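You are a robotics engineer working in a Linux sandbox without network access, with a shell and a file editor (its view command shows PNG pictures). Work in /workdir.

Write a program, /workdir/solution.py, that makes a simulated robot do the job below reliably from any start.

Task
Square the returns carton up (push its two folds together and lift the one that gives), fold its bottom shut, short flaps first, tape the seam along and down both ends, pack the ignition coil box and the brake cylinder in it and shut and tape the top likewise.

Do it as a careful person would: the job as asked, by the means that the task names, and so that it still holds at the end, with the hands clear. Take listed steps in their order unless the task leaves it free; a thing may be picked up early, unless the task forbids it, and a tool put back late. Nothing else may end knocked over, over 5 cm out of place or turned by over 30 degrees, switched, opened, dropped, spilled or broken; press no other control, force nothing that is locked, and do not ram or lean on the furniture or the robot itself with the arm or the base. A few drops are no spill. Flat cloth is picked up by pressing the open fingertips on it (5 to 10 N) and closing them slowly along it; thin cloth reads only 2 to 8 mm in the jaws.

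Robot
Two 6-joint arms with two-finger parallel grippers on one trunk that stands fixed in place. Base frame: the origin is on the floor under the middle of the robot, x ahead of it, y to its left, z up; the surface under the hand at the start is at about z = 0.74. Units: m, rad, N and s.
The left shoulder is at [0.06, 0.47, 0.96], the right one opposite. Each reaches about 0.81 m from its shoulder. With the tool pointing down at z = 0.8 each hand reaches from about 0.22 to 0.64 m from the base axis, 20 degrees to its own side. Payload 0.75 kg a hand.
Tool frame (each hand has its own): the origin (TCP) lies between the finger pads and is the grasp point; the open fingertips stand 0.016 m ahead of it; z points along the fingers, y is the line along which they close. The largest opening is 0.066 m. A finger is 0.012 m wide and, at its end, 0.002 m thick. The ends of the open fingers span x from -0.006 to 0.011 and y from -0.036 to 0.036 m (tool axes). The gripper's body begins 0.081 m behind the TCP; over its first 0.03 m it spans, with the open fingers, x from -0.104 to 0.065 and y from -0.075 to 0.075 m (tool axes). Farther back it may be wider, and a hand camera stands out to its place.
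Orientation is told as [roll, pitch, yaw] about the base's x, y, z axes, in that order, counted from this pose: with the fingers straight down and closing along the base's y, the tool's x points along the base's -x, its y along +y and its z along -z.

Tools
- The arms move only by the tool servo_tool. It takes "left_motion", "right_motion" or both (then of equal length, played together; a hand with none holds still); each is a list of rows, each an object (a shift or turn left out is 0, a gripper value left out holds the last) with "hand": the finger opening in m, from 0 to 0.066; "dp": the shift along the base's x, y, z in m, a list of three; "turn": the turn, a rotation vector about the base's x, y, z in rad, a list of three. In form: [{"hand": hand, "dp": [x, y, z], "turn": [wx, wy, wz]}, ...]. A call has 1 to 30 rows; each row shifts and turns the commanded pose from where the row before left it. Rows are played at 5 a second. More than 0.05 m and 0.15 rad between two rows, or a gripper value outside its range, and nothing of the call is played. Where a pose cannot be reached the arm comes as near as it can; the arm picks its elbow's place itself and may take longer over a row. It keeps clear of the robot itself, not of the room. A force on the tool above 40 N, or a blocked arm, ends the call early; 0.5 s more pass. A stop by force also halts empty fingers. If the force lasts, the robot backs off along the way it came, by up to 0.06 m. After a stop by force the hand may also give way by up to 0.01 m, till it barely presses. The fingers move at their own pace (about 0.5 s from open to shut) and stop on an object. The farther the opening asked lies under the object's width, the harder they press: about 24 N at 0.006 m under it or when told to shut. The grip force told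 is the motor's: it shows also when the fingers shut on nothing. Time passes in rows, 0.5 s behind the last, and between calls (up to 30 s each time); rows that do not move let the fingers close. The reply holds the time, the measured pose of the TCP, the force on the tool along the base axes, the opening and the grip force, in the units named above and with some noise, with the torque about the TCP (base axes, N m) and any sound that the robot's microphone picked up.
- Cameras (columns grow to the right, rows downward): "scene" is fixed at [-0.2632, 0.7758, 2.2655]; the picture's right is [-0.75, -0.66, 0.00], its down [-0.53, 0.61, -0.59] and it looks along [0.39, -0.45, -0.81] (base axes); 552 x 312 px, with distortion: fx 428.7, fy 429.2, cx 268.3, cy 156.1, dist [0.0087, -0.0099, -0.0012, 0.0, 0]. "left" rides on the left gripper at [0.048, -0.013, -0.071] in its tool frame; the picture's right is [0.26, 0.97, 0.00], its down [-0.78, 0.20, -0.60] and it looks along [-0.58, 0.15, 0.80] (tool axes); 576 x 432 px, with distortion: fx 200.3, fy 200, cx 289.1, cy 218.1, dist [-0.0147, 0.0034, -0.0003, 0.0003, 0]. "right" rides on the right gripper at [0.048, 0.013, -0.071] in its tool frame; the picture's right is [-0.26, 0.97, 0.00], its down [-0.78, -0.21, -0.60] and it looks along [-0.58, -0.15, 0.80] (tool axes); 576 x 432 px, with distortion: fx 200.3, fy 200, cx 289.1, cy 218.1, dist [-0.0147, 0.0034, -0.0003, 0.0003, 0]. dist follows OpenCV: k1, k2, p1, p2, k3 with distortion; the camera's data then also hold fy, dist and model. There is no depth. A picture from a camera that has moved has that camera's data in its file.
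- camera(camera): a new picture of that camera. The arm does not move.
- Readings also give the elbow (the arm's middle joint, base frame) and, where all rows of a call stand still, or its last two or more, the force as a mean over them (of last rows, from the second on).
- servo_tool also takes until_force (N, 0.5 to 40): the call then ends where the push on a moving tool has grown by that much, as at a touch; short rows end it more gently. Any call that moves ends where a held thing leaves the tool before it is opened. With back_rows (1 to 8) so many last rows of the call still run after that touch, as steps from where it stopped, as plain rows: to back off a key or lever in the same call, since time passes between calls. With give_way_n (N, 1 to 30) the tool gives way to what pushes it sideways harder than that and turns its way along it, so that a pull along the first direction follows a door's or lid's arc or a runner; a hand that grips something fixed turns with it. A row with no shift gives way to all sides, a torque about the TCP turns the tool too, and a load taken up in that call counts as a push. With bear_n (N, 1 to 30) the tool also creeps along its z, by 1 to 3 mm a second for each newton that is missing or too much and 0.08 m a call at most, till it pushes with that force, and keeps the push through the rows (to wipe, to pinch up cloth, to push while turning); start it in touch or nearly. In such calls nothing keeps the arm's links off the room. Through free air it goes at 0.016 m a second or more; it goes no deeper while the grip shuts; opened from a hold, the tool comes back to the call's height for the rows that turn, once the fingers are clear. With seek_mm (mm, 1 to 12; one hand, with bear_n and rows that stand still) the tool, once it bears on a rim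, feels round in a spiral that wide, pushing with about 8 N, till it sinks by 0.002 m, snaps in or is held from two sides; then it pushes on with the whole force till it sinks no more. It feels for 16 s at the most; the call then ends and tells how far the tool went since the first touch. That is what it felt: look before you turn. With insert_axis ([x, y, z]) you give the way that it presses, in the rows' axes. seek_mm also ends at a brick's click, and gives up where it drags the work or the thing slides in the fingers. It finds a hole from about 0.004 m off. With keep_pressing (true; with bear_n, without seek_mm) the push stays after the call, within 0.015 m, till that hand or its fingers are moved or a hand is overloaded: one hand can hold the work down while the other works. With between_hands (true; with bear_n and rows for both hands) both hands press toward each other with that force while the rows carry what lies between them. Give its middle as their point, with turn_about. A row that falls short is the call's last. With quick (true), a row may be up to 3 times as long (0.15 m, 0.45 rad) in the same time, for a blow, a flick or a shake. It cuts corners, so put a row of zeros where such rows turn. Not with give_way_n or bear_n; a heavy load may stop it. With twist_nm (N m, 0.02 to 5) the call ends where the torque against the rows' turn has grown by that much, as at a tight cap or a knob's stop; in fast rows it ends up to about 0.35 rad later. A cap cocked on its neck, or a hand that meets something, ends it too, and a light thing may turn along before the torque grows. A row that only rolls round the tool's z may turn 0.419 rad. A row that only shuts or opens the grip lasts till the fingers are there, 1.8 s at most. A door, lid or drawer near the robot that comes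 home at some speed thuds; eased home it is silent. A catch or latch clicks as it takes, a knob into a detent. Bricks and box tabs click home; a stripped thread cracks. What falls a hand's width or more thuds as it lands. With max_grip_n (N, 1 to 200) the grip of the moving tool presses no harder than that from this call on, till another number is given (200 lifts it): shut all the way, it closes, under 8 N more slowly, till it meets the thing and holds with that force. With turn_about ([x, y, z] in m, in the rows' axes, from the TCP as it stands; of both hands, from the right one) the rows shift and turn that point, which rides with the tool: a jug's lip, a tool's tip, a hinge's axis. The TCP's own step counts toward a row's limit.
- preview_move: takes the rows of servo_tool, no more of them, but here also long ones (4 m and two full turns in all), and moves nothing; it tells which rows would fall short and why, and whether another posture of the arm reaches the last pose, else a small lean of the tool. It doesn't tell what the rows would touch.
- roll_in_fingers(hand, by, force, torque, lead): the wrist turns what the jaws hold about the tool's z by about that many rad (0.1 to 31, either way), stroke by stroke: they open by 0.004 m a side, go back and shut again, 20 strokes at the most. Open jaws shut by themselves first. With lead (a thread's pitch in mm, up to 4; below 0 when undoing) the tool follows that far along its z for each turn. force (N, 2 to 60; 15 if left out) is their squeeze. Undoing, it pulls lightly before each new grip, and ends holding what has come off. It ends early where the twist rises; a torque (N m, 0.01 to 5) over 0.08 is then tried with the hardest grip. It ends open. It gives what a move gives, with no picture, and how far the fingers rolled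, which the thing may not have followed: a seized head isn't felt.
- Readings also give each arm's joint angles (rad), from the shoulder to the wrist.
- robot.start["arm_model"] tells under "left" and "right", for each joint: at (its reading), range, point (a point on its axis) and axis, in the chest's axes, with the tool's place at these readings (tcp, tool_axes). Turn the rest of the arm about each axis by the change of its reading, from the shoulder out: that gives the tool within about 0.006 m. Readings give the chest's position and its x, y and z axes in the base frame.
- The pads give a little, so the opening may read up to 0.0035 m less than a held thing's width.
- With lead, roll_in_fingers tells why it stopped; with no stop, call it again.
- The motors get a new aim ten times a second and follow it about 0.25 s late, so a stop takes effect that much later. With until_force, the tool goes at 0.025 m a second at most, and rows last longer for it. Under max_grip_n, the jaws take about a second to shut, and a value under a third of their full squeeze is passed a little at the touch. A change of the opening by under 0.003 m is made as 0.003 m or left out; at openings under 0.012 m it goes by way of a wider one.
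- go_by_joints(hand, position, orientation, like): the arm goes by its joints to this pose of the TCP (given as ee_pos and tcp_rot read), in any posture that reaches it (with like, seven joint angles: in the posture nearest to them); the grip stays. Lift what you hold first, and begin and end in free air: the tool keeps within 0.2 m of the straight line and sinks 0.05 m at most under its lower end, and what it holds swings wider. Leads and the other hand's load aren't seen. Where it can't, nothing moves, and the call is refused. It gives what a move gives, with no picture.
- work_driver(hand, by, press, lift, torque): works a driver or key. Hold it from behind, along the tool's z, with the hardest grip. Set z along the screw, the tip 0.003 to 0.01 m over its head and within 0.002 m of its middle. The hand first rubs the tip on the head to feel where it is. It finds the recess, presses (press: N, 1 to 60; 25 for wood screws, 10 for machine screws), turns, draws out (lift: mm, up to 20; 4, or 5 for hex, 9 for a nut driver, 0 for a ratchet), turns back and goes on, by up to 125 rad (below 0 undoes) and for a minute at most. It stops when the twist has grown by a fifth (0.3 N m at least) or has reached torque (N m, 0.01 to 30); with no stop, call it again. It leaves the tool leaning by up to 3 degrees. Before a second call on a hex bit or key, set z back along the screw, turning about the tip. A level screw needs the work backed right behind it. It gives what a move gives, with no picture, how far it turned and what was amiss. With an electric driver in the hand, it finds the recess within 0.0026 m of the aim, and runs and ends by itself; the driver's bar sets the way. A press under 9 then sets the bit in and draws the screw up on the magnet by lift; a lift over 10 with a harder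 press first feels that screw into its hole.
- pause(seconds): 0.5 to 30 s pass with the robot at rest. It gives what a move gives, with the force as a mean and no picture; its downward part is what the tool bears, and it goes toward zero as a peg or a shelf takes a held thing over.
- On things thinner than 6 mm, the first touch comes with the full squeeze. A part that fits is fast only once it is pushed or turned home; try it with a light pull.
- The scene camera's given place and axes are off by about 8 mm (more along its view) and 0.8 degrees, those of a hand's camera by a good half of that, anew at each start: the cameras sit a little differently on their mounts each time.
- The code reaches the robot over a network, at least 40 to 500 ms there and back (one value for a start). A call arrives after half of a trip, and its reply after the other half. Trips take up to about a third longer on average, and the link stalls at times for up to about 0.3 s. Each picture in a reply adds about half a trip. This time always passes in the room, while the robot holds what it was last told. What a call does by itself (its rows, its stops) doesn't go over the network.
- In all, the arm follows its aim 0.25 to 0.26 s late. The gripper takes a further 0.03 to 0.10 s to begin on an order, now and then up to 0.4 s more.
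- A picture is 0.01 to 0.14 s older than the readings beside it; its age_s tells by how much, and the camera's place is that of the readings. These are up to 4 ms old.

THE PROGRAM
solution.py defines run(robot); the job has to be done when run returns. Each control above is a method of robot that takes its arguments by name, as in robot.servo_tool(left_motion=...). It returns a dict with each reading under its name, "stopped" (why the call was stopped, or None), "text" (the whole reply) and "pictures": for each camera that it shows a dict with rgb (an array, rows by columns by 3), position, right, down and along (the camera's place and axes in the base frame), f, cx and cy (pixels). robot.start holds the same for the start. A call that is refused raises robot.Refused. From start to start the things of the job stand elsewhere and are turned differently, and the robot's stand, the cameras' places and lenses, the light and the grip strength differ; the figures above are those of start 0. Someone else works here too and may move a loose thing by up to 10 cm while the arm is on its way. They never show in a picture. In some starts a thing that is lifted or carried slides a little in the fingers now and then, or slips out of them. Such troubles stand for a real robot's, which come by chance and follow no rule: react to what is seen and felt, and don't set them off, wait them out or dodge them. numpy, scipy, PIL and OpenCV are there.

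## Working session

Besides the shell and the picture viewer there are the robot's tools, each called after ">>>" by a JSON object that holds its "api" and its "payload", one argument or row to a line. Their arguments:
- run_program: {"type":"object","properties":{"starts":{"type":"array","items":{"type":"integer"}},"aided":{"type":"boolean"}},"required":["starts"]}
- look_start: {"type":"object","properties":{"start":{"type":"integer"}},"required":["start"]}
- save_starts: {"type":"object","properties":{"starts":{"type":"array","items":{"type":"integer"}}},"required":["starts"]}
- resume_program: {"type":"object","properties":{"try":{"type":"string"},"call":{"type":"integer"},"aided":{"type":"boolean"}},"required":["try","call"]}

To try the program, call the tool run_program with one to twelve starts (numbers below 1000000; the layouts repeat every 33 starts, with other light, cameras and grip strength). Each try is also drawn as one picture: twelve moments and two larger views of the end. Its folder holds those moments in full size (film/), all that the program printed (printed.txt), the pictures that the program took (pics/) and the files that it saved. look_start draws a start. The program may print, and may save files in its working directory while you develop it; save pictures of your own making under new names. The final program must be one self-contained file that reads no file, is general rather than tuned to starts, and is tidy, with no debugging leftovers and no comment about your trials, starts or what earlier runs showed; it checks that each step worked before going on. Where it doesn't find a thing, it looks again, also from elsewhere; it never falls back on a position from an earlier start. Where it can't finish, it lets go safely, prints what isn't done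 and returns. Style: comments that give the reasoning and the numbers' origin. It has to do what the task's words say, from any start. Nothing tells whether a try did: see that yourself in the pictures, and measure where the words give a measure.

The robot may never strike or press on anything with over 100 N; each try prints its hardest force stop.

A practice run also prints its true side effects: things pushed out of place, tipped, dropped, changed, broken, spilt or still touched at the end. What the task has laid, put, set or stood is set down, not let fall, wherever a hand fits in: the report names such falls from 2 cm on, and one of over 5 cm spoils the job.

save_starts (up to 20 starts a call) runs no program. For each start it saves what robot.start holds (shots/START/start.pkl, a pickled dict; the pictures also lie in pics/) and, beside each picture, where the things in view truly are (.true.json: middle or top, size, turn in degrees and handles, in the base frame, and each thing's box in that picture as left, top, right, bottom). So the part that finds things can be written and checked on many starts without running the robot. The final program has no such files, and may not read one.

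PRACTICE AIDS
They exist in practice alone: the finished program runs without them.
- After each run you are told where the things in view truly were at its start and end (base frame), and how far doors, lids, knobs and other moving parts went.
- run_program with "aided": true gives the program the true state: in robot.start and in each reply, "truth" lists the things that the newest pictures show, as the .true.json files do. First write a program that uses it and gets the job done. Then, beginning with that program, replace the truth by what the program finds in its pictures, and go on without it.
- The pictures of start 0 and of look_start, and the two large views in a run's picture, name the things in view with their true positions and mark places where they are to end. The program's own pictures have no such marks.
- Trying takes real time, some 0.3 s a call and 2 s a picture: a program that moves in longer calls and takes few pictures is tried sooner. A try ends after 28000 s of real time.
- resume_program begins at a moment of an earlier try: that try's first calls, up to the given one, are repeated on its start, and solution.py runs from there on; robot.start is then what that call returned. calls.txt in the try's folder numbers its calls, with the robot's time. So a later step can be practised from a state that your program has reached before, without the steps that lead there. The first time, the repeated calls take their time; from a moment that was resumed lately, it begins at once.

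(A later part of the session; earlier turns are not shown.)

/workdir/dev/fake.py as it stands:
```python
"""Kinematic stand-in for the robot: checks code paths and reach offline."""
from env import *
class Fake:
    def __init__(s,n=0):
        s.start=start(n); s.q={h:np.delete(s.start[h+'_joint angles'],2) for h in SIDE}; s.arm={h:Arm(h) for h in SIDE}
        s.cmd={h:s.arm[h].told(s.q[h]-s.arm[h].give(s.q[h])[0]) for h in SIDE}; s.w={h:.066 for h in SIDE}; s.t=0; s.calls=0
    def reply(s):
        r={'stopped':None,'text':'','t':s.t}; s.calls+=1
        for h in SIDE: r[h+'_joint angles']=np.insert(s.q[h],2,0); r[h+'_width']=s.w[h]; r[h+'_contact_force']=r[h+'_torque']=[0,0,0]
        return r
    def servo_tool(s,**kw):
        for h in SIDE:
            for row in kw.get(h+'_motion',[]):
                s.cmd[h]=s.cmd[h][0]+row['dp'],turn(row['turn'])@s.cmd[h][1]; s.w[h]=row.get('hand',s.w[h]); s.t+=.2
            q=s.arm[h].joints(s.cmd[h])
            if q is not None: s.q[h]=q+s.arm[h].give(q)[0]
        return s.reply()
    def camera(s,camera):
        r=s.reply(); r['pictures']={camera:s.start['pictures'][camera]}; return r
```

```bash
cd /workdir; cat src/p9_job.py
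```

```text
# ---------------------------------------------------------------------------------------------- the job

class Job(Parts):
    """Each step looks at its work and either finds it done (True) or does the next thing to it."""

    def persist(self, step, *arguments, tries=5):
        troubles = []
        for _ in range(tries):
            try:
                if step(*arguments):
                    return
            except Trouble as trouble:
                troubles.append(str(trouble))
                LOG('!! TROUBLE', step.__name__, trouble)
                self.retreat()
                if troubles.count(str(trouble)) == 3:
                    break
        raise GiveUp(troubles[-1] if troubles else 'it does not come out right')

    def get_bearings(self, leans):
        self.find_flat_carton(next(leans))
        self.survey(self.calibrate())
        return True

    def middle_spot(self):
        """Where both arms reach all of the standing carton alike."""
        return V(max(.335, self.table.near_edge() + .08), 0, 0)

    def clear_table(self, part):
        """Gets the part out of the way of the flat carton and of the left hand, which takes the carton low down."""
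        self.see_thing(LEFT, part, [PARTS_AREA])
        flats = [(*carton.pose(), V(.16, .235, .1)) for carton in (self.carton, Carton(*self.flat_spot()))]
        lane = block((0, -1, 0), (self.middle_spot()[0] + .115, .35, 1))
        if box_distance(outline_points(part.box()), stack([lane, flats[1]])).min() > -.008:
            return True
        self.move_aside(part, stack([lane, *flats]))

    def square_up(self, heights):
        fold = self.see_carton(*(self.carton.but(fold=angle) for angle in (2, 25, 48, 70, 88, 105))).state[4]
        if fold > 80:
            return True
        spot = self.flat_spot()
        if fold > 45 or fold > 12 and self.stands_at(spot, .07):
            self.overfold()
        elif fold <= 12 and self.stands_at(spot, .018):
            self.carton.state[4] = 2
            self.open_flat(next(heights))
        else:
            self.drag_flat(spot)

    def stand_up(self, shut):
        """Stands the carton with an open end up. The bottom's flaps are those that faced the robot at the start."""
        spot = self.carton.state[[0, 1, 3]]
        c = self.see_carton(self.carton, *(Carton(*spot, False, 90, *ends) for ends in {(shut, 0), (0, shut)}))
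        if c.standing and c.state[9:].max() < 45:
            return True
        self.carry(self.middle_spot(), -180 if c.standing else 90)

    def long_flaps(self, *angles):
        c = self.see_carton(self.carton, *(self.carton.but(long=angle) for angle in angles))
        return c.state[[9 + FAR, 9 + NEAR]]

    def crease_flaps(self):
        """Long flaps that stay upright have jammed on the short ones, which are then folded anew."""
        angles = self.long_flaps(-27, 0, 25, 40, 54)
        if angles.min() > 46:
            return True
        if not self.stands_at(self.middle_spot(), .035):
            return self.carry(self.middle_spot())
        if angles.max() < 15:
            self.fold_short_flaps()
            if self.see_carton(self.carton, self.carton.but(short=0)).state[[9 + R_END, 9 + L_END]].min() < 75:
                return False
        self.fold_long_flaps()

    def spread_flaps(self):
        return self.long_flaps(0, -14, -27).max() < -16 or self.fold_long_flaps(-1)

    def pack(self, part, y, limit):
        """The parts lie crosswise near the middle, where the short flaps swing past them."""
        p, R = self.see_carton().pose()
        if self.see_packed(part):
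            if abs((part.pose()[0] - p) @ R[:, 1]) + abs(part.pose()[1][:, 0] @ R[:, 1]) * part.bounds[2][0] < limit:
                return True
        else:
            self.see_thing(LEFT, part, [PARTS_AREA])
        plan = self.plan(part, [(0, V(*(p + R @ V(x, y, 0))[:2], self.carton.state[3])) for x in (-.013, .013)])
        if plan:
            self.move_part(part, *plan)
        elif self.in_carton(part.spot):
            return True
        else:
            self.move_aside(part, stack([(p, R, V(.17, .17, .2))]))

    def place_for_taping(self, spot):
        now = self.see_carton().state[[0, 1, 3]]
        return self.stands_at(spot, .03) and self.reach_to_spare(now) > self.reach_to_spare(spot) / 2 or self.carry(spot)

    def ready_gun(self):
        """Brings the gun's pivot into the range in which the arm reaches and the jaws hold it stiffly."""
        if RIGHT not in self.holding:
            self.take_gun()
            self.tilt_gun()
        self.see_grasp()
        off = self.grasp[0] - PIVOT
        if off < 10 and self.reach_to_spare(self.carton.state[[0, 1, 3]], self.grasp) > 0:
            return True
        self.gun_aside()
        self.tilt = np.clip(self.tilt - off, 45, 90)
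        if off > 0:
            self.hang_gun()
        self.tilt_gun()

    def lay_strip(self):
        if RIGHT in self.holding:
            self.gun_aside()
        shut = self.long_flaps(54, 90).min() > 80
        if self.reach_to_spare(self.carton.state[[0, 1, 3]]) < 0:
            return True
        self.persist(self.ready_gun)
        if not shut:
            return self.tack()
        self.tape_seam()
        return True

    def return_gun(self):
        if RIGHT not in self.holding:
            self.see_gun()
            if self.gun.roll == 0 and norm((self.gun.spot - self.gun_place) * V(1, 1, .002)) < .04:
                return True
            self.take_gun()
            self.tilt_gun()
        self.park(LEFT)
        self.put_gun_back()

    def seal(self):
        """Shuts and tapes the end that is up."""
        if RIGHT in self.holding:
            self.persist(self.return_gun)
        if self.carton.state[9:].min() > 80 and self.long_flaps(54, 90).min() > 80:
            if not self.tape_gaps():
                return True
        else:
            self.persist(self.crease_flaps, tries=6)
        self.persist(self.place_for_taping, self.taping_spot())
        self.persist(self.lay_strip, tries=7)
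        self.persist(self.return_gun)

    def steps(self):
        """What is to be done, the step that does it, its arguments, and how often it may look and act."""
        return [('finding the things', self.get_bearings, [itertools.cycle((0, -15, 15))], 3),
                ('making room beside the carton', self.clear_table, [self.coil], 7),
                ('making room beside the carton', self.clear_table, [self.brake], 7),
                ('squaring the carton', self.square_up, [itertools.cycle((.0084, .0074, .0094))], 12),
                ('standing it bottom up', self.stand_up, [0], 4),
                ('shutting and taping the bottom', self.seal, [], 4),
                ('turning it upright', self.stand_up, [90], 5),
                ('spreading the top flaps', self.spread_flaps, [], 4),
                ('packing the brake cylinder', self.pack, [self.brake, -.043, .056], 8),
                ('packing the ignition coil box', self.pack, [self.coil, .014, .023], 8),
                ('shutting and taping the top', self.seal, [], 4)]

    def work(self, first=0):
        steps = self.steps()
        for i, (name, step, arguments, tries) in list(enumerate(steps))[first:]:
            self.stage(i, name)
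            try:
                self.persist(step, *arguments, tries=tries)
            except GiveUp as trouble:
                print(f'Stopped, since {trouble}. Not done:', ', '.join(dict.fromkeys(entry[0] for entry in steps[i:])))
                break
        self.stage(len(steps), 'end')
        with contextlib.suppress(Trouble):
            if RIGHT in self.holding:
                self.put_gun_back()
            self.park(*SIDE)
```

```bash
cd /workdir; cat src/p1_arm.py
```

```text
import contextlib
import copy
import functools
import itertools
import math
import re

import cv2
import numpy as np
from scipy.ndimage import map_coordinates
from scipy.optimize import minimize
from scipy.spatial.transform import Rotation

# ---------------------------------------------------------------------------------------------- geometry

rad, norm = np.radians, np.linalg.norm


def V(*values):
    return np.array(values, float)


X, Y, Z = np.eye(3)
DOWN = np.diag([-1., 1, -1])  # the tool's axes at roll = pitch = yaw = 0


def unit(v):
    return v / norm(v)


def turn(w):
    return cv2.Rodrigues(np.array(w, float))[0]


def turn_between(A, B):
    return Rotation.from_matrix(B @ A.T).as_rotvec()


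def about(axis, degrees):
    return turn(axis * rad(degrees))


def heading(azimuth, elevation):
    """The unit vector with these angles in degrees: azimuth from x toward y, elevation upward."""
    a, e = rad(azimuth), rad(elevation)
    return V(math.cos(a) * math.cos(e), math.sin(a) * math.cos(e), math.sin(e))


def frame(z, x):
    """Axes with this z, and with an x as near to the given one as can be."""
    z = unit(z)
    x = unit(x - z * (x @ z))
    return np.column_stack([x, np.cross(z, x), z])


def between(a, b, share):
    """A pose is a pair (place, axes)."""
    return a[0] + (b[0] - a[0]) * share, turn(turn_between(a[1], b[1]) * share) @ a[1]


def shifted(pose, shift):
    return pose[0] + shift, pose[1]


def backed(pose, distance):
    return shifted(pose, -distance * pose[1][:, 2])


def chain(a, b):
    return a[0] + a[1] @ b[0], a[1] @ b[1]


def inverse(pose):
    return -pose[1].T @ pose[0], pose[1].T


def steps_needed(a, b, shift, angle):
    return int(max(norm(b[0] - a[0]) / shift, norm(turn_between(a[1], b[1])) / angle)) + 1


def stack(rows):
    return tuple(np.array(column) for column in zip(*rows))


def block(low, high):
    return (V(*low) + high) / 2, np.eye(3), (V(*high) - low) / 2


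def corners(box):
    return box[0] + (V(*itertools.product((-1, 1), repeat=3)) * box[2]) @ box[1].T


def box_distance(points, boxes):
    """From each point to each box. Boxes are (middles, axes, half sizes)."""
    middle, axes, half = boxes
    out = abs(np.einsum('nbi,bij->nbj', points[:, None] - middle, axes)) - half
    return norm(np.maximum(out, 0), axis=2) + np.minimum(out.max(2), 0)


class Trouble(Exception):
    """A step did not work and may be tried again; the text says why."""


class GiveUp(Exception):
    """A step has been tried as often as is worth while."""


# ---------------------------------------------------------------------------------------------- one arm

LEFT, RIGHT = 'left', 'right'
SIDE = {LEFT: 1, RIGHT: -1}
TIP, OPEN = .016, .066
# Link lengths and joint ranges as in robot.start['arm_model']. The third of the seven readings never moves.
UPPER, UPPER_BEND, FORE, HAND = math.hypot(.3, .05955), math.atan2(.05955, .3), .3, .1999
Q_MIN, Q_MAX = V(-3.054, -1.815, .035, -3.054, -1.832, -3.054), V(3.054, 1.221, 3.106, 3.054, 2.199, 3.054)


class Arm:
    """Kinematics. 'Told' poses are what the motors say; true ones include the errors found by calibrate()."""

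    # How large the errors may be: joint zeros, shoulder shift and tilt, camera shift and turn on its mount.
    SPREAD = V(.012, .012, .012, .04, .02, .05, *[.004] * 3, *[.005] * 3, *[.005] * 3, *[.007] * 3)

    STIFFNESS = V(140, 280, 280, 110, 130, 50)  # N m a rad, from the forces read at known lags

    def __init__(self, hand):
        self.side = SIDE[hand]
        self.shoulder = V(.06, .47 * self.side, .96)
        self.error = np.zeros(18)

    def links(self, q):
        """The told TCP, tool axes, elbow and wrist."""
        m = -self.side
        base = turn(Z * m * q[0])
        elbow = self.shoulder + base @ V(math.sin(q[1] + UPPER_BEND), 0, math.cos(q[1] + UPPER_BEND)) * UPPER
        fore = base @ turn(Y * (q[1] + q[2]))
        wrist = elbow + fore[:, 2] * FORE
        R = fore @ turn(Z * m * q[3]) @ turn(Y * q[4]) @ turn(Z * m * q[5])
        return wrist + R[:, 2] * HAND, R, elbow, wrist

    def told(self, q):
        return self.links(q)[:2]

    def true(self, q, error=None):
        e = self.error if error is None else error
        p, R = self.told(q + e[:6])
        tilt = turn(e[9:12])
        return self.shoulder + e[6:9] + tilt @ (p - self.shoulder), tilt @ R

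    def camera(self, q, mount, error=None):
        e = self.error if error is None else error
        p, R = self.true(q, e)
        return p + R @ (mount[0] + e[12:15]), R @ turn(e[15:18]) @ mount[1]

    def joints(self, pose):
        """The readings that put the tool truly at this pose, or None. The wrist always stays bent the way it
        starts, as the servo cannot pass through a straight wrist."""
        m, back = -self.side, turn(-self.error[9:12])
        R = back @ pose[1]
        w = back @ (pose[0] - self.shoulder - self.error[6:9]) - R[:, 2] * HAND
        d = norm(w)
        if not .1 < d < UPPER + FORE - .002:
            return None
        swing, slope = math.atan2(w[1], w[0]), math.atan2(math.hypot(w[0], w[1]), w[2])
        upper = slope - math.acos((UPPER ** 2 + d ** 2 - FORE ** 2) / (2 * UPPER * d))
        fore = slope + math.acos((FORE ** 2 + d ** 2 - UPPER ** 2) / (2 * FORE * d))
        W = (turn(Z * swing) @ turn(Y * fore)).T @ R
        q = V(m * swing, upper - UPPER_BEND, fore - upper + UPPER_BEND, m * math.atan2(W[1, 2], W[0, 2]),
              math.acos(np.clip(W[2, 2], -1, 1)), m * math.atan2(W[2, 1], -W[2, 0])) - self.error[:6]
        return q if (q > Q_MIN + .02).all() and (q < Q_MAX - .02).all() and q[2] > .4 and q[4] > .08 else None

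    def spare(self, pose):
        """By how much the pose is within reach; a joint's 0.1 rad count as 0.01 m."""
        q = self.joints(pose)
        if q is None:
            return -1
        return min(UPPER + FORE - norm(self.links(q + self.error[:6])[3] - self.shoulder), *np.r_[q - Q_MIN, Q_MAX - q, q[4]] / 10)

    def give(self, q):
        """How far each joint sags below its command and how far friction lets it trail (rad). Both grow with
        the weight's lever; the factors are a fit of readings against commands in free air."""
        p, _, elbow, wrist = self.links(q)
        outward = heading(np.degrees(-self.side * q[0]), 0)
        e, w, t = ((point - self.shoulder) @ outward for point in (elbow, wrist, p))
        lever = .8 * e + 1.2 * w + .4 * t
        sag = V(0, .0223 * lever, .0168 * (w - e + .4 * (t - e)), 0, .0075 * (t - w), 0)
        return sag, V(.0028, .003 + .0127 * abs(lever), .0071, .0023, .0033, 0)

    def yielding(self, q, force, point):
        """How far the joints' springs bend when the tool pushes with this force at this point of its own."""
        def place(q):
            p, R = self.told(q)
            return p + R @ point
        return (np.array([place(q + 1e-4 * d) for d in np.eye(6)]) - place(q)) @ force / 1e-4 / self.STIFFNESS

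    def balls(self, q, width):
        """Balls (middles, radii) that fill the gripper and the forearm."""
        p, R = self.true(q)
        _, _, elbow, wrist = self.links(q + self.error[:6])
        rows = [(0, s * (width / 2 + y), z, r) for s in (1, -1)
                for y, z, r in ((0, .010, .006), (.003, -.004, .011), (.007, -.024, .018), (.01, -.055, .027))]
        rows += [(0, y, -.096, .022) for y in (-.056, -.02, .02, .056)] + [(0, 0, z, .04) for z in (-.13, -.17, -.21)]
        rows += [(-.045, 0, -.122, .034), (-.075, 0, -.122, .034), (.048, -.013 * self.side, -.09, .022)]
        rows = np.array(rows)
        fore = np.linspace(wrist, elbow, 7)[1:]
        return np.vstack([p + rows[:, :3] @ R.T, fore]), np.r_[rows[:, 3], [.045] * 6]


# ---------------------------------------------------------------------------------------------- both arms

class Hands:
    """Moves the tools along true poses. The servo takes steps from its last command, so that command is kept
    here (sent), beside the pose that is wanted (aim). The joints are springs: the lag of the tool behind its
    aim tells how hard it presses, about 1.2 N a mm downward and 0.6 N a mm sideways."""

    def __init__(self, robot):
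        self.robot, self.reply = robot, robot.start
        self.arm = {h: Arm(h) for h in SIDE}
        self.q, self.lead, self.sent, self.aim, self.push, self.heard = {}, {}, {}, {}, {}, ''
        self.holding = set()  # the hands that are meant to have something between their fingers
        self.nose = {h: Z * TIP for h in SIDE}  # the point that pushes, in the tool's axes
        self.burden = {h: (0 * Z, 0 * Z) for h in SIDE}  # the force that bears a held thing, and its middle
        for h in SIDE:
            self.take_over(h)

    def joints(self, h):
        return np.delete(self.reply[h + '_joint angles'], 2)

    def pose(self, h):
        return self.arm[h].true(self.joints(h))

    def width(self, h):
        return self.reply[h + '_width']

    def lag(self, h):
        return self.pose(h)[0] - self.aim[h][0]

    def take_over(self, h, stopped=False):
        """Goes on from where the arm is. A stop sets the command there too; else it lies above by the sag."""
        arm, q = self.arm[h], self.joints(h)
        self.q[h], self.aim[h], self.lead[h], self.push[h] = q, self.pose(h), np.zeros(6), np.zeros(3)
        self.sent[h] = arm.told(q if stopped else q - arm.give(q)[0])

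    def call(self, tool, **arguments):
        reply = getattr(self.robot, tool)(**arguments)
        if tool != 'camera':  # a picture comes without readings
            self.reply, self.heard = reply, self.heard + reply['text']
        return reply

    def commands(self, h, path, push):
        """For each pose the command that gets the tool there against sag and friction, while its push goes
        evenly over into the given one."""
        arm, q, lead, out = self.arm[h], self.q[h], self.lead[h], []
        for pose, force in zip(path, np.linspace(self.push[h], push, len(path) + 1)[1:]):
            new = arm.joints(pose)
            if new is None or abs(new - q).max() > 1.2:
                raise Trouble(f'the {h} hand cannot reach {np.round(pose[0], 2)}')
            sag, friction = arm.give(new)
            q, lead = new, np.clip(lead + 6 * (new - q), -friction, friction)
            bend = sum(arm.yielding(q, *load) for load in ((force, self.nose[h]), self.burden[h]) if load[0].any())
            out.append((arm.told(q + lead - sag + bend), q, lead, pose, force))
        return out

    def send(self, commands, grip, options):
        """Sends the commands as rows within the servo's limits. The servo also stops where it thinks that a held
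        thing has left the fingers; if they only brushed something or still hold it, both hands go on."""
        rows, before = [dict(self.sent)], dict(self.sent)
        for i in range(len(next(iter(commands.values())))):
            last = rows[-1]
            n = max(steps_needed(last[h], commands[h][i], .048, .145) for h in commands)
            rows += [{h: between(last[h], commands[h][i], (k + 1) / n) for h in commands} for k in range(n)]
        for first in range(1, len(rows), 30):
            motions = {h + '_motion': [] for h in commands}
            for row, h in itertools.product(rows[first:first + 30], commands):
                motions[h + '_motion'].append({'dp': (row[h][0] - self.sent[h][0]).tolist(),
                                               'turn': turn_between(self.sent[h][1], row[h][1]).tolist()})
                self.sent[h] = row[h]
            for h in grip if first == 1 else ():
                motions[h + '_motion'][0]['hand'] = float(grip[h])
            reply = self.call('servo_tool', **motions, **options)
            if reply['stopped'] or 'as far as the arm can' in reply['text']:
                kept = dict(self.aim), dict(self.push)
                for h in SIDE if reply['stopped'] else commands:
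                    self.take_over(h, bool(reply['stopped']))
                left = re.search(r'row (\d+) \((\w+) hand\): the held thing left', reply['stopped'] or '')
                if not left or left[2] in self.holding and self.width(left[2]) < .012:
                    raise Trouble(f"a move was cut short ({reply['stopped'] or 'out of reach'})")
                self.aim, self.push = kept
                rest = rows[min(first + int(left[1]) - 1, len(rows) - 1):]
                return self.send({h: [row.get(h, before[h]) for row in rest] for h in SIDE}, {}, options)

    def play(self, paths, grip=None, push=None, free=False, **options):
        """Plays the hands' paths in step. free says that they end touching nothing, so that what lag is left
        can be taken out of the next command."""
        count = max(map(len, paths.values()))
        push = {h: np.zeros(3) if free else self.push[h] for h in paths} | (push or {})
        plans = {h: self.commands(h, path + path[-1:] * (count - len(path)), push[h]) for h, path in paths.items()}
        self.send({h: [entry[0] for entry in plan] for h, plan in plans.items()}, grip or {}, options)
        for h, plan in plans.items():
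            _, self.q[h], self.lead[h], self.aim[h], self.push[h] = plan[-1]
        for h in paths if free else ():
            off = turn_between(self.aim[h][1], self.pose(h)[1])
            self.sent[h] = self.sent[h][0] + .7 * self.lag(h), turn(.7 * off) @ self.sent[h][1]

    def through(self, ways, step=.03, **options):
        """Straight lines through each hand's poses, at most step a row."""
        paths = {h: [self.aim[h]] for h in ways}
        for i in range(max(map(len, ways.values()))):
            ends = {h: (paths[h][-1], way[min(i, len(way) - 1)]) for h, way in ways.items()}
            n = max(steps_needed(a, b, step, min(.12, 8 * step)) for a, b in ends.values())
            for h, (a, b) in ends.items():
                paths[h] += [between(a, b, (k + 1) / n) for k in range(n)]
        self.play({h: path[1:] for h, path in paths.items()}, **options)

    def to(self, poses, step=.03, **options):
        self.through({h: [pose] for h, pose in poses.items()}, step, **options)

    def by(self, shifts, step=.03, **options):
        self.to({h: shifted(self.aim[h], shift) for h, shift in shifts.items()}, step, **options)

    def hold(self, hands, rows=2, **options):
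        self.play({h: [self.aim[h]] * rows for h in hands}, **options)

    def grip(self, widths, rows=3, **options):
        self.hold(widths, rows, grip=widths, **options)

    def press(self, push, rows=4):
        self.hold(push, rows, push=push)

    def touch(self, hands, direction=-Z, reach=.015):
        """Goes on in short steps till each tool stays behind, and makes that place its aim."""
        free = {h: self.lag(h) @ direction for h in hands}
        for _ in range(round(reach / .0025)):
            self.by({h: .0025 * direction for h in free})
            for h in [h for h in free if self.lag(h) @ direction < free[h] - .003]:
                self.aim[h] = shifted(self.aim[h], direction * (self.lag(h) @ direction))
                self.q[h] = self.arm[h].joints(self.aim[h])
                del free[h]
            if not free:
                return
        raise Trouble('a hand met nothing where it should have touched')

    def settle(self, hands, within=.001):
        """Takes out what lag friction has left in free air."""
        for _ in range(4):
            if max(norm(self.lag(h)) for h in hands) > within:
                self.hold(hands, 1, free=True)

    def sweep(self, h, start, end):
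        """Joint angles evenly from start to end, close enough for one row each."""
        n = 1 + int(abs(end - start).max() / .13)
        while True:
            qs = np.linspace(start, end, n + 1)
            poses = [self.arm[h].told(q) for q in qs]
            if all(steps_needed(a, b, .04, .135) == 1 for a, b in zip(poses, poses[1:])):
                return list(qs[1:])
            n += 1 + n // 5
```

```bash
cd /workdir; cat src/p8_parts.py; cat src/p4_place.py
```

```text
# ---------------------------------------------------------------------------------------------- the two parts

# The height of the middle, how far beyond it the fingertips go, how far the hand may lean across the part, the
# opening, the part's width and the grip. 12 N bears the coil box and spares its thin card.
HOLDS = {'ignition coil box': (.028, 0, (0,), OPEN, .05, 12), 'brake cylinder': (.019, .002, (0, -10, 10, -20, 20), .05, .033, 20)}
FLOOR = .006  # the carton's bottom is one or two boards thick


class Parts(Gun):

    def grasps(self, part):
        """Poses of the hand in the part's frame, each with a cost for being far from upright."""
        height, depth, leans, *_ = HOLDS[part.name]
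        return [(1e-4 * (abs(tilt) + 2 * abs(lean)),
                 tip_at((Z * height, about(Z, half) @ about(X, lean)), -depth * Z, about(Y, tilt) @ DOWN))
                for half in (0, 180) for tilt in (0, -15, 15, -30, 30, -45, 45, -58, 58) for lean in leans]

    def way_down(self, part, spot, grasp, room):
        """How much room the hand and the part have on their best straight way to this spot, and its two ends.
        Into the carton it begins above the flaps, which reach 0.19 m high."""
        inside, opening = self.in_carton(spot), HOLDS[part.name][3]
        end = shifted(chain(on_table(*spot), grasp), Z * FLOOR * inside)
        body, best = outline_points(chain(on_table(*spot), part.bounds[:2]) + part.bounds[2:]), (-1, None, None)
        for rise in [V(0, y, .215) for y in (0, .03, .06)] if inside else [.04 * Z - .05 * end[1][:, 2]]:
            shifts = np.linspace(0 * Z, rise, 7 if inside else 3)
            qs = [self.arm[LEFT].joints(shifted(end, shift)) for shift in shifts]
            if all(q is not None for q in qs) and self.gap(LEFT, qs[0], opening, stack([TABLE_TOP])) > 0:
                gap = min(*(self.gap(LEFT, q, opening, room) for q in qs), .025,
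                          box_distance((body + shifts[:, None]).reshape(-1, 3), room).min())
                if gap > best[0]:
                    best = gap, shifted(end, rise), end
        return best

    def plan(self, part, goals):
        """The ways down to the part and to the best of the goals (cost, spot) with one and the same grasp, or None."""
        boards = [b for b in zip(*self.carton.boards()) if b[0][2] > TABLE + .02 or not self.carton.standing]
        others = [box for name, box in self.things.items() if name != part.name and not self.in_carton(box[0])]
        room = stack([*DECK, *boards, *others])
        picks = [(cost, grasp, self.way_down(part, part.spot, grasp, room)) for cost, grasp in self.grasps(part)]
        best, found = -1, None
        for (price, spot), (cost, grasp, pick) in itertools.product(sorted(goals, key=lambda goal: goal[0]), picks):
            if pick[0] > .002 and pick[0] - price - cost > best:
                place = self.way_down(part, spot, grasp, room)
                score = min(pick[0], place[0]) - price - cost
                if place[0] > .002 and score > best:
                    best, found = score, (grasp, pick[1:], place[1:], spot)
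        LOG('  plan', part.name, part.spot, found and (found[3], round(best, 4), np.round(found[0][1][:, 2], 2)))
        return found

    def free_spots(self, part, keep_out):
        """Goals on the table, clear of the boxes in keep_out. Up to 0.53 m out an upright hand can take the part."""
        others = stack([box for name, box in self.things.items() if name != part.name] + [PLATFORM])
        goals = []
        for spot in itertools.product(np.arange(.26, .73, .02), np.arange(.08, .56, .02), range(0, 180, 30)):
            reach = norm(self.arm[LEFT].shoulder[:2] - spot[:2])
            if .28 < reach < .68:
                middle, axes, half = part.box(spot)
                points = outline_points((middle, axes, half))
                if (self.table.top[self.table.index(outline_points((middle, axes, half + .01)))].all()
                        and box_distance(points, keep_out).min() > 0 and box_distance(points, others).min() > .035):
                    goals.append((.1 * max(reach - .53, 0) + .02 * (.56 - spot[1]), V(*spot)))
        return goals

    def move_part(self, part, grasp, pick, place, spot):
        *_, opening, width, force = HOLDS[part.name]
        self.park(RIGHT)
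        self.travel(LEFT, pick[0], opening)
        self.still_there(LEFT, part)
        self.settle([LEFT])
        self.to({LEFT: shifted(pick[1], Z * .003)}, .01, free=True)
        self.to({LEFT: pick[1]}, .003, free=True)
        self.grip({LEFT: 0}, 8, max_grip_n=force)
        self.hold([LEFT], 1, max_grip_n=force)
        if not width - .008 < self.width(LEFT) < width + .008:
            self.grip({LEFT: opening}, max_grip_n=200)
            self.to({LEFT: pick[0]}, .015, free=True)
            raise Trouble(f'the {part.name} is not between the fingers')
        (p, R), (middle, _, half) = inverse(grasp), part.bounds
        self.load[LEFT] = V(*[(*p + R @ (middle + X * x * half[0]), norm(half[1:])) for x in (-.6, 0, .6)])
        self.holding.add(LEFT)
        self.way_back = part, pick
        del self.things[part.name]
        self.to({LEFT: pick[0]}, .012, free=True)
        self.set_down(part, place)
        part.spot = spot

    def set_down(self, part, way):
        """Lowers the part till it bears, which may be early if it has slid in the fingers."""
        self.travel(LEFT, way[0])
        self.to({LEFT: between(*way, 1 - .02 / (way[0][0] - way[1][0])[2])}, .012, free=True)
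        self.to({LEFT: shifted(way[1], Z * .014)}, .004, free=True)
        self.settle([LEFT])
        self.touch([LEFT], reach=.03)
        self.let_go(LEFT)
        self.grip({LEFT: min(OPEN, self.width(LEFT) + .012)}, 4, max_grip_n=200)
        self.to({LEFT: way[0]}, .015, free=True)

    def retreat(self):
        """A part that is still in the hand goes back to where it was taken."""
        super().retreat()
        if LEFT in self.holding:
            with contextlib.suppress(Trouble):
                self.set_down(*self.way_back)

    def swing_round(self, part):
        """Far out the hand reaches only by pointing along the part. So one that lies crosswise is pushed at its
        farther end, which turns it about a point 25 mm beyond its middle."""
        p, R = part.pose()
        outward = unit((p - self.arm[LEFT].shoulder) * V(1, 1, 0))
        along, across = (R[:, i] * np.sign(R[:, i] @ outward) for i in (0, 1))
        pivot, sense, half = p - .025 * along, np.sign(np.cross(along, across)[2]), part.bounds[2]
        lever = (.025 + half[0] - .014) * along - (half[1] + .003) * across + .02 * Z
        end, way = min(np.degrees(math.acos(min(along @ outward, 1))) - 15, 55), []
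        for point in [pivot + lever - .025 * across] + [pivot + about(Z, sense * a) @ lever for a in np.linspace(0, end, 6)]:
            poses = [backed((point, frame(outward - Z * math.tan(rad(slope)), -Z)), TIP) for slope in range(65, 29, -3)]
            way += [pose for pose in poses for q in [self.arm[LEFT].joints(pose)] if q is not None and q[2] > .65][:1]
        if end < 10 or len(way) < 4:
            raise Trouble(f'the {part.name} is out of reach')
        self.travel(LEFT, shifted(backed(way[0], .03), .03 * Z), 0)
        self.still_there(LEFT, part)
        self.through({LEFT: way}, .006, free=True)
        self.to({LEFT: shifted(backed(way[-1], .03), .04 * Z)}, .012, free=True)

    def move_aside(self, part, keep_out):
        plan = self.plan(part, self.free_spots(part, keep_out))
        if plan:
            self.move_part(part, *plan)
        else:
            self.swing_round(part)

    def see_packed(self, part):
        """Whether it lies in the carton; if so, it has its spot there."""
        seen, p = copy.copy(part), self.carton.pose()[0]
        seen.height, views = FLOOR, [self.look(h, V(*p[:2], TABLE), 90 * SIDE[h], 80, .36) for h in (RIGHT, LEFT)]
        others = [box for name, box in self.things.items() if name != part.name]
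        quality = seen.locate(views, V(*p[:2], 0), (.07, .1, 90), self.table, others)
        LOG('  see_packed', part.name, seen.spot, round(quality, 2))
        if quality > .3:
            part.spot, self.things[part.name] = seen.spot, seen.box()
        return quality > .3


# ---------------------------------------------------------------------------------------------- moving and looking

PARK = {h: (V(.35, .42 * side, 1.09), DOWN) for h, side in SIDE.items()}

# Middles and spans (x, y, yaw) of the table beside the carton, within the arms' reach.
PARTS_AREA, GUN_AREA = (V(.52, .25, 0), (.28, .23, 90)), (V(.48, -.66, 0), (.23, .2, 60))


class Workplace(Hands):
    """Knows what stands around, finds clear ways through it, and takes pictures."""

    def __init__(self, robot):
        super().__init__(robot)
        self.carton, self.table, self.gun_place, self.casts = None, None, None, {}
        self.gun = Thing('tape gun', .029, GUN)
        self.coil, self.brake = Thing('ignition coil box', 0, COIL_BOX), Thing('brake cylinder', 0, BRAKE_CYLINDER)
        self.load = {h: np.zeros((0, 4)) for h in SIDE}  # balls that fill what a hand holds, in the tool's axes
        # Boxes by name. Till it is seen, the leaflet is taken to stand as near as leaves room for the flat carton.
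        self.things = leaflet_boxes((.45, -.15, 0), .4)

    def room(self, carton=True):
        boxes = [TABLE_TOP, *DECK, *self.things.values()]
        return stack(boxes + (list(zip(*self.carton.boards())) if carton and self.carton else []))

    def balls(self, h, q, width=None):
        middles, radii = self.arm[h].balls(q, self.width(h) if width is None else width)
        p, R = self.arm[h].true(q)
        return np.vstack([middles, p + self.load[h][:, :3] @ R.T]), np.r_[radii, self.load[h][:, 3]]

    def gap(self, h, q, width, room):
        middles, radii = self.arm[h].balls(q, width)
        return (box_distance(middles, room).min(1) - radii).min()

    def clearance(self, h, width=None, carton=True):
        """A function that tells how far the arm at joint angles q is from the room and from the other arm."""
        other = LEFT if h == RIGHT else RIGHT
        room, (others, sizes) = self.room(carton), self.balls(other, self.joints(other))

        def gap(q):
            middles, radii = self.balls(h, q, width)
            apart = (norm(middles[:, None] - others, axis=2) - sizes).min(1) - .01
            return (np.minimum(box_distance(middles, room).min(1), apart) - radii).min()
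        return gap

    def travel(self, h, pose, width=None, margin=.025):
        """Goes to the pose by the joints, by way of up to two raised poses if the direct way is not clear."""
        arm, gap = self.arm[h], self.clearance(h, None if width is None else max(width, self.width(h)))
        start, goal = self.q[h], arm.joints(pose)
        if goal is None:
            raise Trouble(f'the {h} hand cannot reach {np.round(pose[0], 2)}')
        ends = [(arm.true(q)[0], gap(q)) for q in (start, goal)]

        def clear(a, b):  # near an end the way may be as tight as the end itself
            return all(gap(q) > min(margin, *(g - .003 + .2 * norm(arm.true(q)[0] - p) for p, g in ends))
                       for q in self.sweep(h, a, b))

        def raised(pose):
            poses = [shifted(backed(pose, back), Z * up + Y * SIDE[h] * out)
                     for back, up, out in itertools.product((0, .06), (0, .06, .13, .22), (0, .12))]
            return [q for q in map(arm.joints, poses[1:] + [PARK[h]]) if q is not None and gap(q) > margin]

        ways = [[start, goal]]
        if not clear(start, goal):
            firsts = [start] + [q for q in raised(self.aim[h]) if clear(start, q)]
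            lasts = [goal] + [q for q in raised(pose) if clear(q, goal)]
            park = arm.joints(PARK[h])
            ways = [[start, a, *c, b, goal] for a in firsts for b in lasts for c in ([], [park])]
            ways.sort(key=lambda way: norm(np.diff(way, axis=0) * V(2, 2, 2, 1, 1, .5), axis=1).sum())
        for way in ways:
            if all(clear(a, b) for a, b in zip(way[1:-2], way[2:-1])):
                path = [q for a, b in zip(way, way[1:]) if a is not b for q in self.sweep(h, a, b)]
                return self.play({h: [arm.true(q) for q in path + [goal]]},
                                 grip=None if width is None else {h: width}, free=True)
        raise Trouble(f'no clear way for the {h} hand to {np.round(pose[0], 2)}')

    def park(self, *hands):
        for h in hands:
            if norm(self.aim[h][0] - PARK[h][0]) > .01:
                self.travel(h, PARK[h], 0)

    def let_go(self, h):
        self.holding.discard(h)
        self.load[h], self.nose[h], self.burden[h] = np.zeros((0, 4)), Z * TIP, (0 * Z, 0 * Z)

    def retreat(self):
        """After a mishap: takes the pushes off and draws the hands back and up, as far as they can go."""
        for h in SIDE:
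            if self.width(h) < .01:
                self.let_go(h)
            with contextlib.suppress(Trouble):
                self.to({h: self.pose(h)}, .01, push={h: 0 * Z})
        for h in SIDE:
            for back, up in ((0, .12), (0, .06)) if h in self.holding else ((.03, .1), (.07, .04), (.04, 0)):
                with contextlib.suppress(Trouble):
                    self.to({h: shifted(backed(self.aim[h], back), Z * up)}, .015, free=True)
                    break
        for h in [h for h in SIDE if h not in self.holding]:
            with contextlib.suppress(Trouble):
                self.park(h)

    def hiding(self, camera, loads=True):
        """Boxes that hold the parts of the arms that the camera may see."""
        boxes = []
        for h, arm in self.arm.items():
            q, (p, R), spare = self.joints(h), self.pose(h), .001 if h == camera else .008
            parts = [((0, s * (self.width(h) / 2 + half[1] - .003), z), half) for s in (1, -1) for z, half in (
                (.008, (.011, .005, .01)), (-.01, (.017, .009, .01)), (-.03, (.025, .013, .011)), (-.06, (.03, .016, .02)))]
            parts += [(ball[:3], [.85 * ball[3]] * 3) for ball in self.load[h] if loads]
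            if h != camera:
                parts += [((0, 0, -.096), (.024, .077, .017)), ((-.02, 0, -.15), (.085, .035, .075))]
                _, _, elbow, wrist = arm.links(q)
                boxes += [((a + b) / 2, frame(b - a, V(.1, .2, 1)), V(.05, .05, norm(b - a) / 2 + .04))
                          for a, b in ((elbow, wrist), (arm.shoulder, elbow))]
            boxes += [(p + R @ V(*middle), R, V(*half) + spare) for middle, half in parts]
        return boxes

    def picture(self, camera):
        view = View(self.call('camera', camera=camera)['pictures'][camera], self.casts.get(camera))
        view.hidden, self.casts[camera] = self.hiding(camera), view.cast
        if camera in SIDE:
            view.hand, view.q = camera, self.joints(camera)
            p, R = self.arm[camera].told(view.q)
            view.mount = R.T @ (view.pose[0] - p), R.T @ view.pose[1]
            view.pose = self.arm[camera].camera(view.q, view.mount)
        return view

    def viewpoints(self, h, target, distances, elevations, azimuths=range(0, 360, 30)):
        """Joint angles, clear of everything, that put the target in the half of the picture that the fingers
        leave free: that is 5 degrees off the tool's axis, seen from the camera."""
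        gap, out = self.clearance(h, 0), []
        for distance, elevation, azimuth, roll in itertools.product(distances, elevations, azimuths, range(0, 360, 40)):
            R = frame(-heading(azimuth, elevation), heading(azimuth + 90, 0)) @ about(Z, roll) @ about(Y, 5)
            q = self.arm[h].joints((target + distance * heading(azimuth, elevation) - R @ V(.048, 0, -.071), R))
            if q is not None and q[4] > .3 and .6 < q[2] < 2.6 and q[1] > -.8 and abs(q[5]) < 2.7 and abs(q[3]) < 1.8 and gap(q) > .04:
                out.append(q)
        return out

    def look(self, h, target, azimuth, elevation, distance):
        """A picture from about this direction."""
        choice = self.viewpoints(h, target, (distance, distance + .08), (elevation - 10, elevation, elevation + 12),
                                 azimuth + V(-50, -25, 0, 25, 50))
        choice = choice or self.viewpoints(h, target, (distance, distance + .15), (35, 50, 65))
        wish = target + distance * heading(azimuth, elevation)

        def cost(q):
            p, R = self.arm[h].true(q)
            return 10 * norm(p + R @ V(.048, 0, -.071) - wish) + .3 * norm(q - self.q[h]) + abs(R[2, 1])

        for q in sorted(choice, key=cost)[:4]:
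            with contextlib.suppress(Trouble):
                self.travel(h, self.arm[h].true(q), 0)
                return self.picture(h)
        raise Trouble(f'the {h} hand cannot look at {np.round(target, 2)}')

    def locate(self, thing, views, near, span, **options):
        others = [*DECK, *self.things.values(), *zip(*self.carton.boards())]
        return thing.locate(views, near, span, self.table, others, **options)

    def find(self, h, thing, near, span, distance, **options):
        """Two pictures from above, and more from other sides while those do not show the thing."""
        self.things.pop(thing.name, None)
        views, toward = [], np.degrees(math.atan2(*(self.arm[h].shoulder[:2] - near[:2])[::-1]))
        for azimuths in ((-45, 45), (-100, 100)):
            views += [self.look(h, thing.box(near)[0], toward + azimuth, 62, distance) for azimuth in azimuths]
            quality = self.locate(thing, views, near, span, **options)
            LOG('  find', thing.name, thing.spot, round(quality, 2))
            if quality > .4:
                self.things[thing.name] = thing.box()
                return True
        thing.spot = None
        return False

    def see_thing(self, h, thing, areas, **options):
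        """Measures it from near by: where it was last seen, else wherever it shows in one of the areas."""
        for area in [None, *areas]:
            if area:
                self.find(h, thing, *area, .42, **options)
            if thing.spot is not None and self.find(h, thing, thing.spot, (.1, .1, 30), .26, **options):
                return
        raise Trouble(f'the {thing.name} is not found')

    def still_there(self, h, thing):
        """A last look from just above it, as someone may have moved it meanwhile."""
        others = [box for name, box in self.things.items() if name != thing.name]
        view = self.picture(h)
        gains = Match([view], thing.colours, 2, others).covered(placed(thing.pose(), thing.solids))
        quality = gains.sum() / (abs(gains).sum() + 50)
        LOG('  still there', thing.name, round(quality, 2), round(abs(gains).sum()))
        if quality < .3 and abs(gains).sum() > 100:
            raise Trouble(f'the {thing.name} has been moved')

    def find_flat_carton(self, lean):
        """Looks from above in three ways, with the arms out of the fixed camera's way."""
        self.park(*SIDE)
        views = [self.picture('scene'), self.picture(LEFT)]
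        for place, pitch in ((V(.3, -.17, 1.13), 0), (V(.33, -.2, 1.13), -22)):
            self.travel(RIGHT, (place, about(X, lean) @ about(Y, pitch) @ DOWN))
            views.append(self.picture(RIGHT))
        self.carton = Carton(.38, -.2, 0)
        self.carton.search(Match(views, [cardboard], 4, DECK), (.2, .25, 40))

    def calibrate(self):
        """Finds each arm's errors from ten pictures of the flat carton, taken in postures as unlike as can be.
        That brings the hands from 2 to 6 degrees off to within about 2 mm. Gives the pictures."""
        views = []
        for h in (RIGHT, LEFT):
            choice = np.array(self.viewpoints(h, self.carton.pose()[0], (.27, .35, .46), (48, 62, 78)))
            choice, weights = choice[[self.arm[h].true(q)[0][2] > .9 for q in choice]], V(1.5, 1.5, 1.5, 1.5, 1.5, .7)
            chosen = [choice[norm(choice - self.q[h], axis=1).argmin()]]
            while len(chosen) < 10:
                chosen.append(choice[norm((choice[:, None] - chosen) * weights, axis=2).min(1).argmax()])
            while chosen:
                q = chosen.pop(int(np.argmin(norm(chosen - self.q[h], axis=1))))
                self.travel(h, self.arm[h].true(q))
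                views.append(self.picture(h))
            self.park(h)

        def scene(x):
            state, errors = self.carton.state.copy(), dict(zip(SIDE, x[3:].reshape(2, -1)))
            state[[0, 1, 3]] = x[:3]
            return self.carton.boards(state), [self.arm[v.hand].camera(v.q, v.mount, errors[v.hand]) for v in views]

        x, hits = track(views, scene, np.r_[self.carton.state[[0, 1, 3]], np.zeros(36)],
                           np.r_[.03, .03, 6, Arm.SPREAD, Arm.SPREAD], (36, 28, 20, 14, 8, 5, 3, 3))
        LOG('calib', [(int(h.sum()), len(h)) for h in hits], x[:3], *np.round(x[3:].reshape(2, -1) * 1000).astype(int))
        if sum(h.sum() < .5 * len(h) for h in hits) > 1:
            raise Trouble('the flat carton is not found')
        self.carton.state[[0, 1, 3]] = x[:3]
        for h, error in zip(SIDE, x[3:].reshape(2, -1)):
            self.arm[h].error = error
            self.aim[h] = self.arm[h].true(self.q[h])
        for view in views:
            view.pose = self.arm[view.hand].camera(view.q, view.mount)
        return views

    def survey(self, views):
        """Maps the table, and finds the leaflet and where things lie that the hands must keep clear of."""
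        views = views + [self.look(h, V(x, y, TABLE), azimuth, 58, .42) for h, x, y, azimuth in (
            (LEFT, .35, .25, 110), (LEFT, .5, .3, 200), (LEFT, .65, .2, 160), (RIGHT, .55, -.35, 215),
            (RIGHT, .45, -.65, 90), (RIGHT, .6, -.65, 170))]
        self.table = TableMap(views)
        self.things = leaflet_boxes(self.table.leaflet())
        for h, thing, area in ((RIGHT, self.gun, GUN_AREA), (LEFT, self.coil, PARTS_AREA), (LEFT, self.brake, PARTS_AREA)):
            quality = self.locate(thing, views, *area)
            LOG('  survey', thing.name, thing.spot, round(quality, 2))
            if quality < .4 and not self.find(h, thing, *area, .42):
                raise Trouble(f'the {thing.name} is not found')
            self.things[thing.name] = thing.box()
        self.park(*SIDE)
```

```bash
cd /workdir; cat dev/f.sh; cat dev/l.sh; cat dev/plan.py; cat dev/t40.py; ls runs/094_start2 | head -50; grep -n -E 'TROUBLE|Stopped|see_grasp|true gun|^- ' runs/094_start2/log.txt | cut -c1-200 | tail -30
```

```text
#!/bin/bash
# f.sh [pattern] [run] : short digest of the logs of the last run
n=${2:-$(ls /workdir/runs | tail -1 | cut -c1-3)}
for d in /workdir/runs/${n}_*; do echo "== $(basename $d)"; cat $d/log.txt $d/printed.txt | grep -E "${1:-TROUBLE|Stopped|Error|^=====|NOTE.*(stopped|thud|crack)}" | cut -c1-${3:-190}; done
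#!/bin/bash
# l.sh [lines] : tail of the logs of the last run
d=$(ls -d /workdir/runs/* | tail -1); n=$(basename $d | cut -c1-3); for d in /workdir/runs/${n}_*; do echo == $(basename $d); cat $d/log.txt $d/printed.txt | tail -${1:-60} | cut -c1-${2:-260}; done
"""offline check of the part planner on the 33 layouts"""
from fake import *
import builtins
def LOG(*a): pass
def table(left,near=.17):
    t=TableMap.__new__(TableMap); t.points=V(.1,-1.05,TABLE)+.005*np.stack([*np.indices((180,330)),np.zeros((180,330))],-1); t.top=(t.points[...,1]<left-.015)&(t.points[...,0]>near); return t
def setup(n):
    T=truth(n); s=Job(Fake(n)); s.touch=lambda *a,**k:None; s.still_there=lambda *a,**k:None; s.model=lambda *a:None
    for t in (s.coil,s.brake): t.spot=V(*T[t.name]['centre'][:2],T[t.name]['yaw']); s.things[t.name]=t.box()
    L=T.get('carton leaflet',dict(centre=(.7,-.2),yaw=-90)); yaw=L['yaw']+90; s.things.update(leaflet_boxes((*(V(*L['centre'][:2])-.097*heading(yaw,0)[:2]),yaw)))
    s.gun.spot=V(.45,-.62,10); s.things[s.gun.name]=s.gun.box()
    c=T.get('returns carton',dict(centre=(.36,-.1),yaw=-90)); yaw=c['yaw']+90; s.carton=Carton(*(V(*c['centre'][:2])-.085*heading(yaw+90,0)[:2]),yaw)
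    s.table=table(json.load(open('edges.json'))[str(n)],.28 if n in(11,14,23) else .17)
    return s
if __name__=='__main__':
  for n in (list(map(int,sys.argv[1:])) or range(33)):
    try: s=setup(n)
    except KeyError as e: print(n,'no truth',e); continue
    t0=time.time(); o='%2d flat %s'%(n,s.flat_spot()); s.see_thing=lambda *a,**k:None
    def mv(part,grasp,pick,place,spot):
        global o; o+=' %s->(%.2f %.2f %d) z%s'%(part.name[0],*spot,np.round(grasp[1][:2,2],1)); part.spot=spot; s.things[part.name]=part.box()
    def sw(part):
        global o; o+=' SWING'+part.name[0]; Parts.swing_round(s,part); d=part.spot[:2]-V(.06,.47); a=np.degrees(math.atan2(d[1],d[0])); rel=(part.spot[2]-a+90)%180-90; part.spot=V(*(part.spot[:2]+.015*unit(d)),a+np.sign(rel)*max(15,abs(rel)-50)); s.things[part.name]=part.box()
    s.move_part=mv; s.swing_round=sw; s.park(*SIDE)
    try:
        for p in (s.coil,s.brake):
            for i in range(3):
                if s.clear_table(p): break
        s.carton=Carton(*s.middle_spot(),True,90,90,0).but(long=-27); s.see_carton=lambda *a:s.carton; s.see_packed=lambda p:s.in_carton(p.spot); o+=' ||'
        for p,y in ((s.brake,-.043),(s.coil,.014)):
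            for i in range(4):
                if s.pack(p,y,.05): break
    except Trouble as e: o+=' TROUBLE %s'%e
    print(o,'%.0fs'%(time.time()-t0))
from plan import *
for n in (0,11):
  for lower in (0,90):
    s=setup(n); s.table=table(.4,.295 if n==11 else .17); s.carton=Carton(*s.middle_spot(),True,90,lower,0); s.park(*SIDE)
    for f in (lambda:s.fold_long_flaps(-1),s.fold_short_flaps,s.fold_long_flaps)[lower==0:]:
        try: f(); s.park(*SIDE); print(n,lower,'ok',s.middle_spot())
        except Trouble as t: print(n,lower,t)
    print(s.taping_spot(),s.reach_to_spare(s.taping_spot()))
calls.txt
film
film.png
fit052_0.jpg
fit052_1.jpg
fit052_2.jpg
fit107_0.jpg
fit107_1.jpg
fit125_0.jpg
fit125_1.jpg
fit156_0.jpg
fit156_1.jpg
fit182_0.jpg
fit182_1.jpg
fit188_0.jpg
fit188_1.jpg
fit207_0.jpg
fit207_1.jpg
fit213_0.jpg
fit213_1.jpg
fit233_0.jpg
fit233_1.jpg
fit255_0.jpg
fit255_1.jpg
fit261_0.jpg
fit261_1.jpg
fit281_0.jpg
fit281_1.jpg
fit288_0.jpg
fit288_1.jpg
fit343_0.jpg
fit343_1.jpg
log.txt
loud.txt
mark_clear_table_66.pkl
mark_clear_table_93.pkl
mark_clear_table_98.pkl
mark_crease_flaps_209.pkl
mark_crease_flaps_251.pkl
mark_lay_strip_284.pkl
mark_lay_strip_338.pkl
mark_place_for_taping_257.pkl
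mark_place_for_taping_276.pkl
mark_ready_gun_290.pkl
mark_ready_gun_321.pkl
mark_ready_gun_344.pkl
mark_return_gun_378.pkl
mark_return_gun_386.pkl
mark_return_gun_393.pkl
mark_seal_209.pkl
8:- clear_table #66 t155
12:- clear_table #93 t204
15:- clear_table #98 t213
18:- square_up #103 t223
21:- square_up #121 t263
24:- square_up #152 t329
27:- square_up #178 t405
31:- stand_up #184 t421
34:- stand_up #203 t474
38:- seal #209 t495
39:- crease_flaps #209 t495
60:- crease_flaps #251 t611
63:- place_for_taping #257 t630
66:- place_for_taping #276 t678
69:- lay_strip #284 t705
72:- ready_gun #290 t723
75:  see_grasp [19.5 -2.4 -1.6  0.6] 0.67
77:- ready_gun #321 t790
78:  see_grasp [40.5 -1.1 -5.1  0.3] 0.72
80:- lay_strip #338 t823
83:- ready_gun #344 t842
84:  see_grasp [39.9 -2.4 -5.  -0.5] 0.73
86:- return_gun #378 t926
87:!! TROUBLE return_gun the right hand cannot reach [ 0.59 -0.65  0.98]
88:- return_gun #386 t954
89:!! TROUBLE return_gun the right hand cannot reach [ 0.59 -0.65  0.98]
90:- return_gun #393 t976
91:!! TROUBLE return_gun the right hand cannot reach [ 0.59 -0.65  0.98]
```

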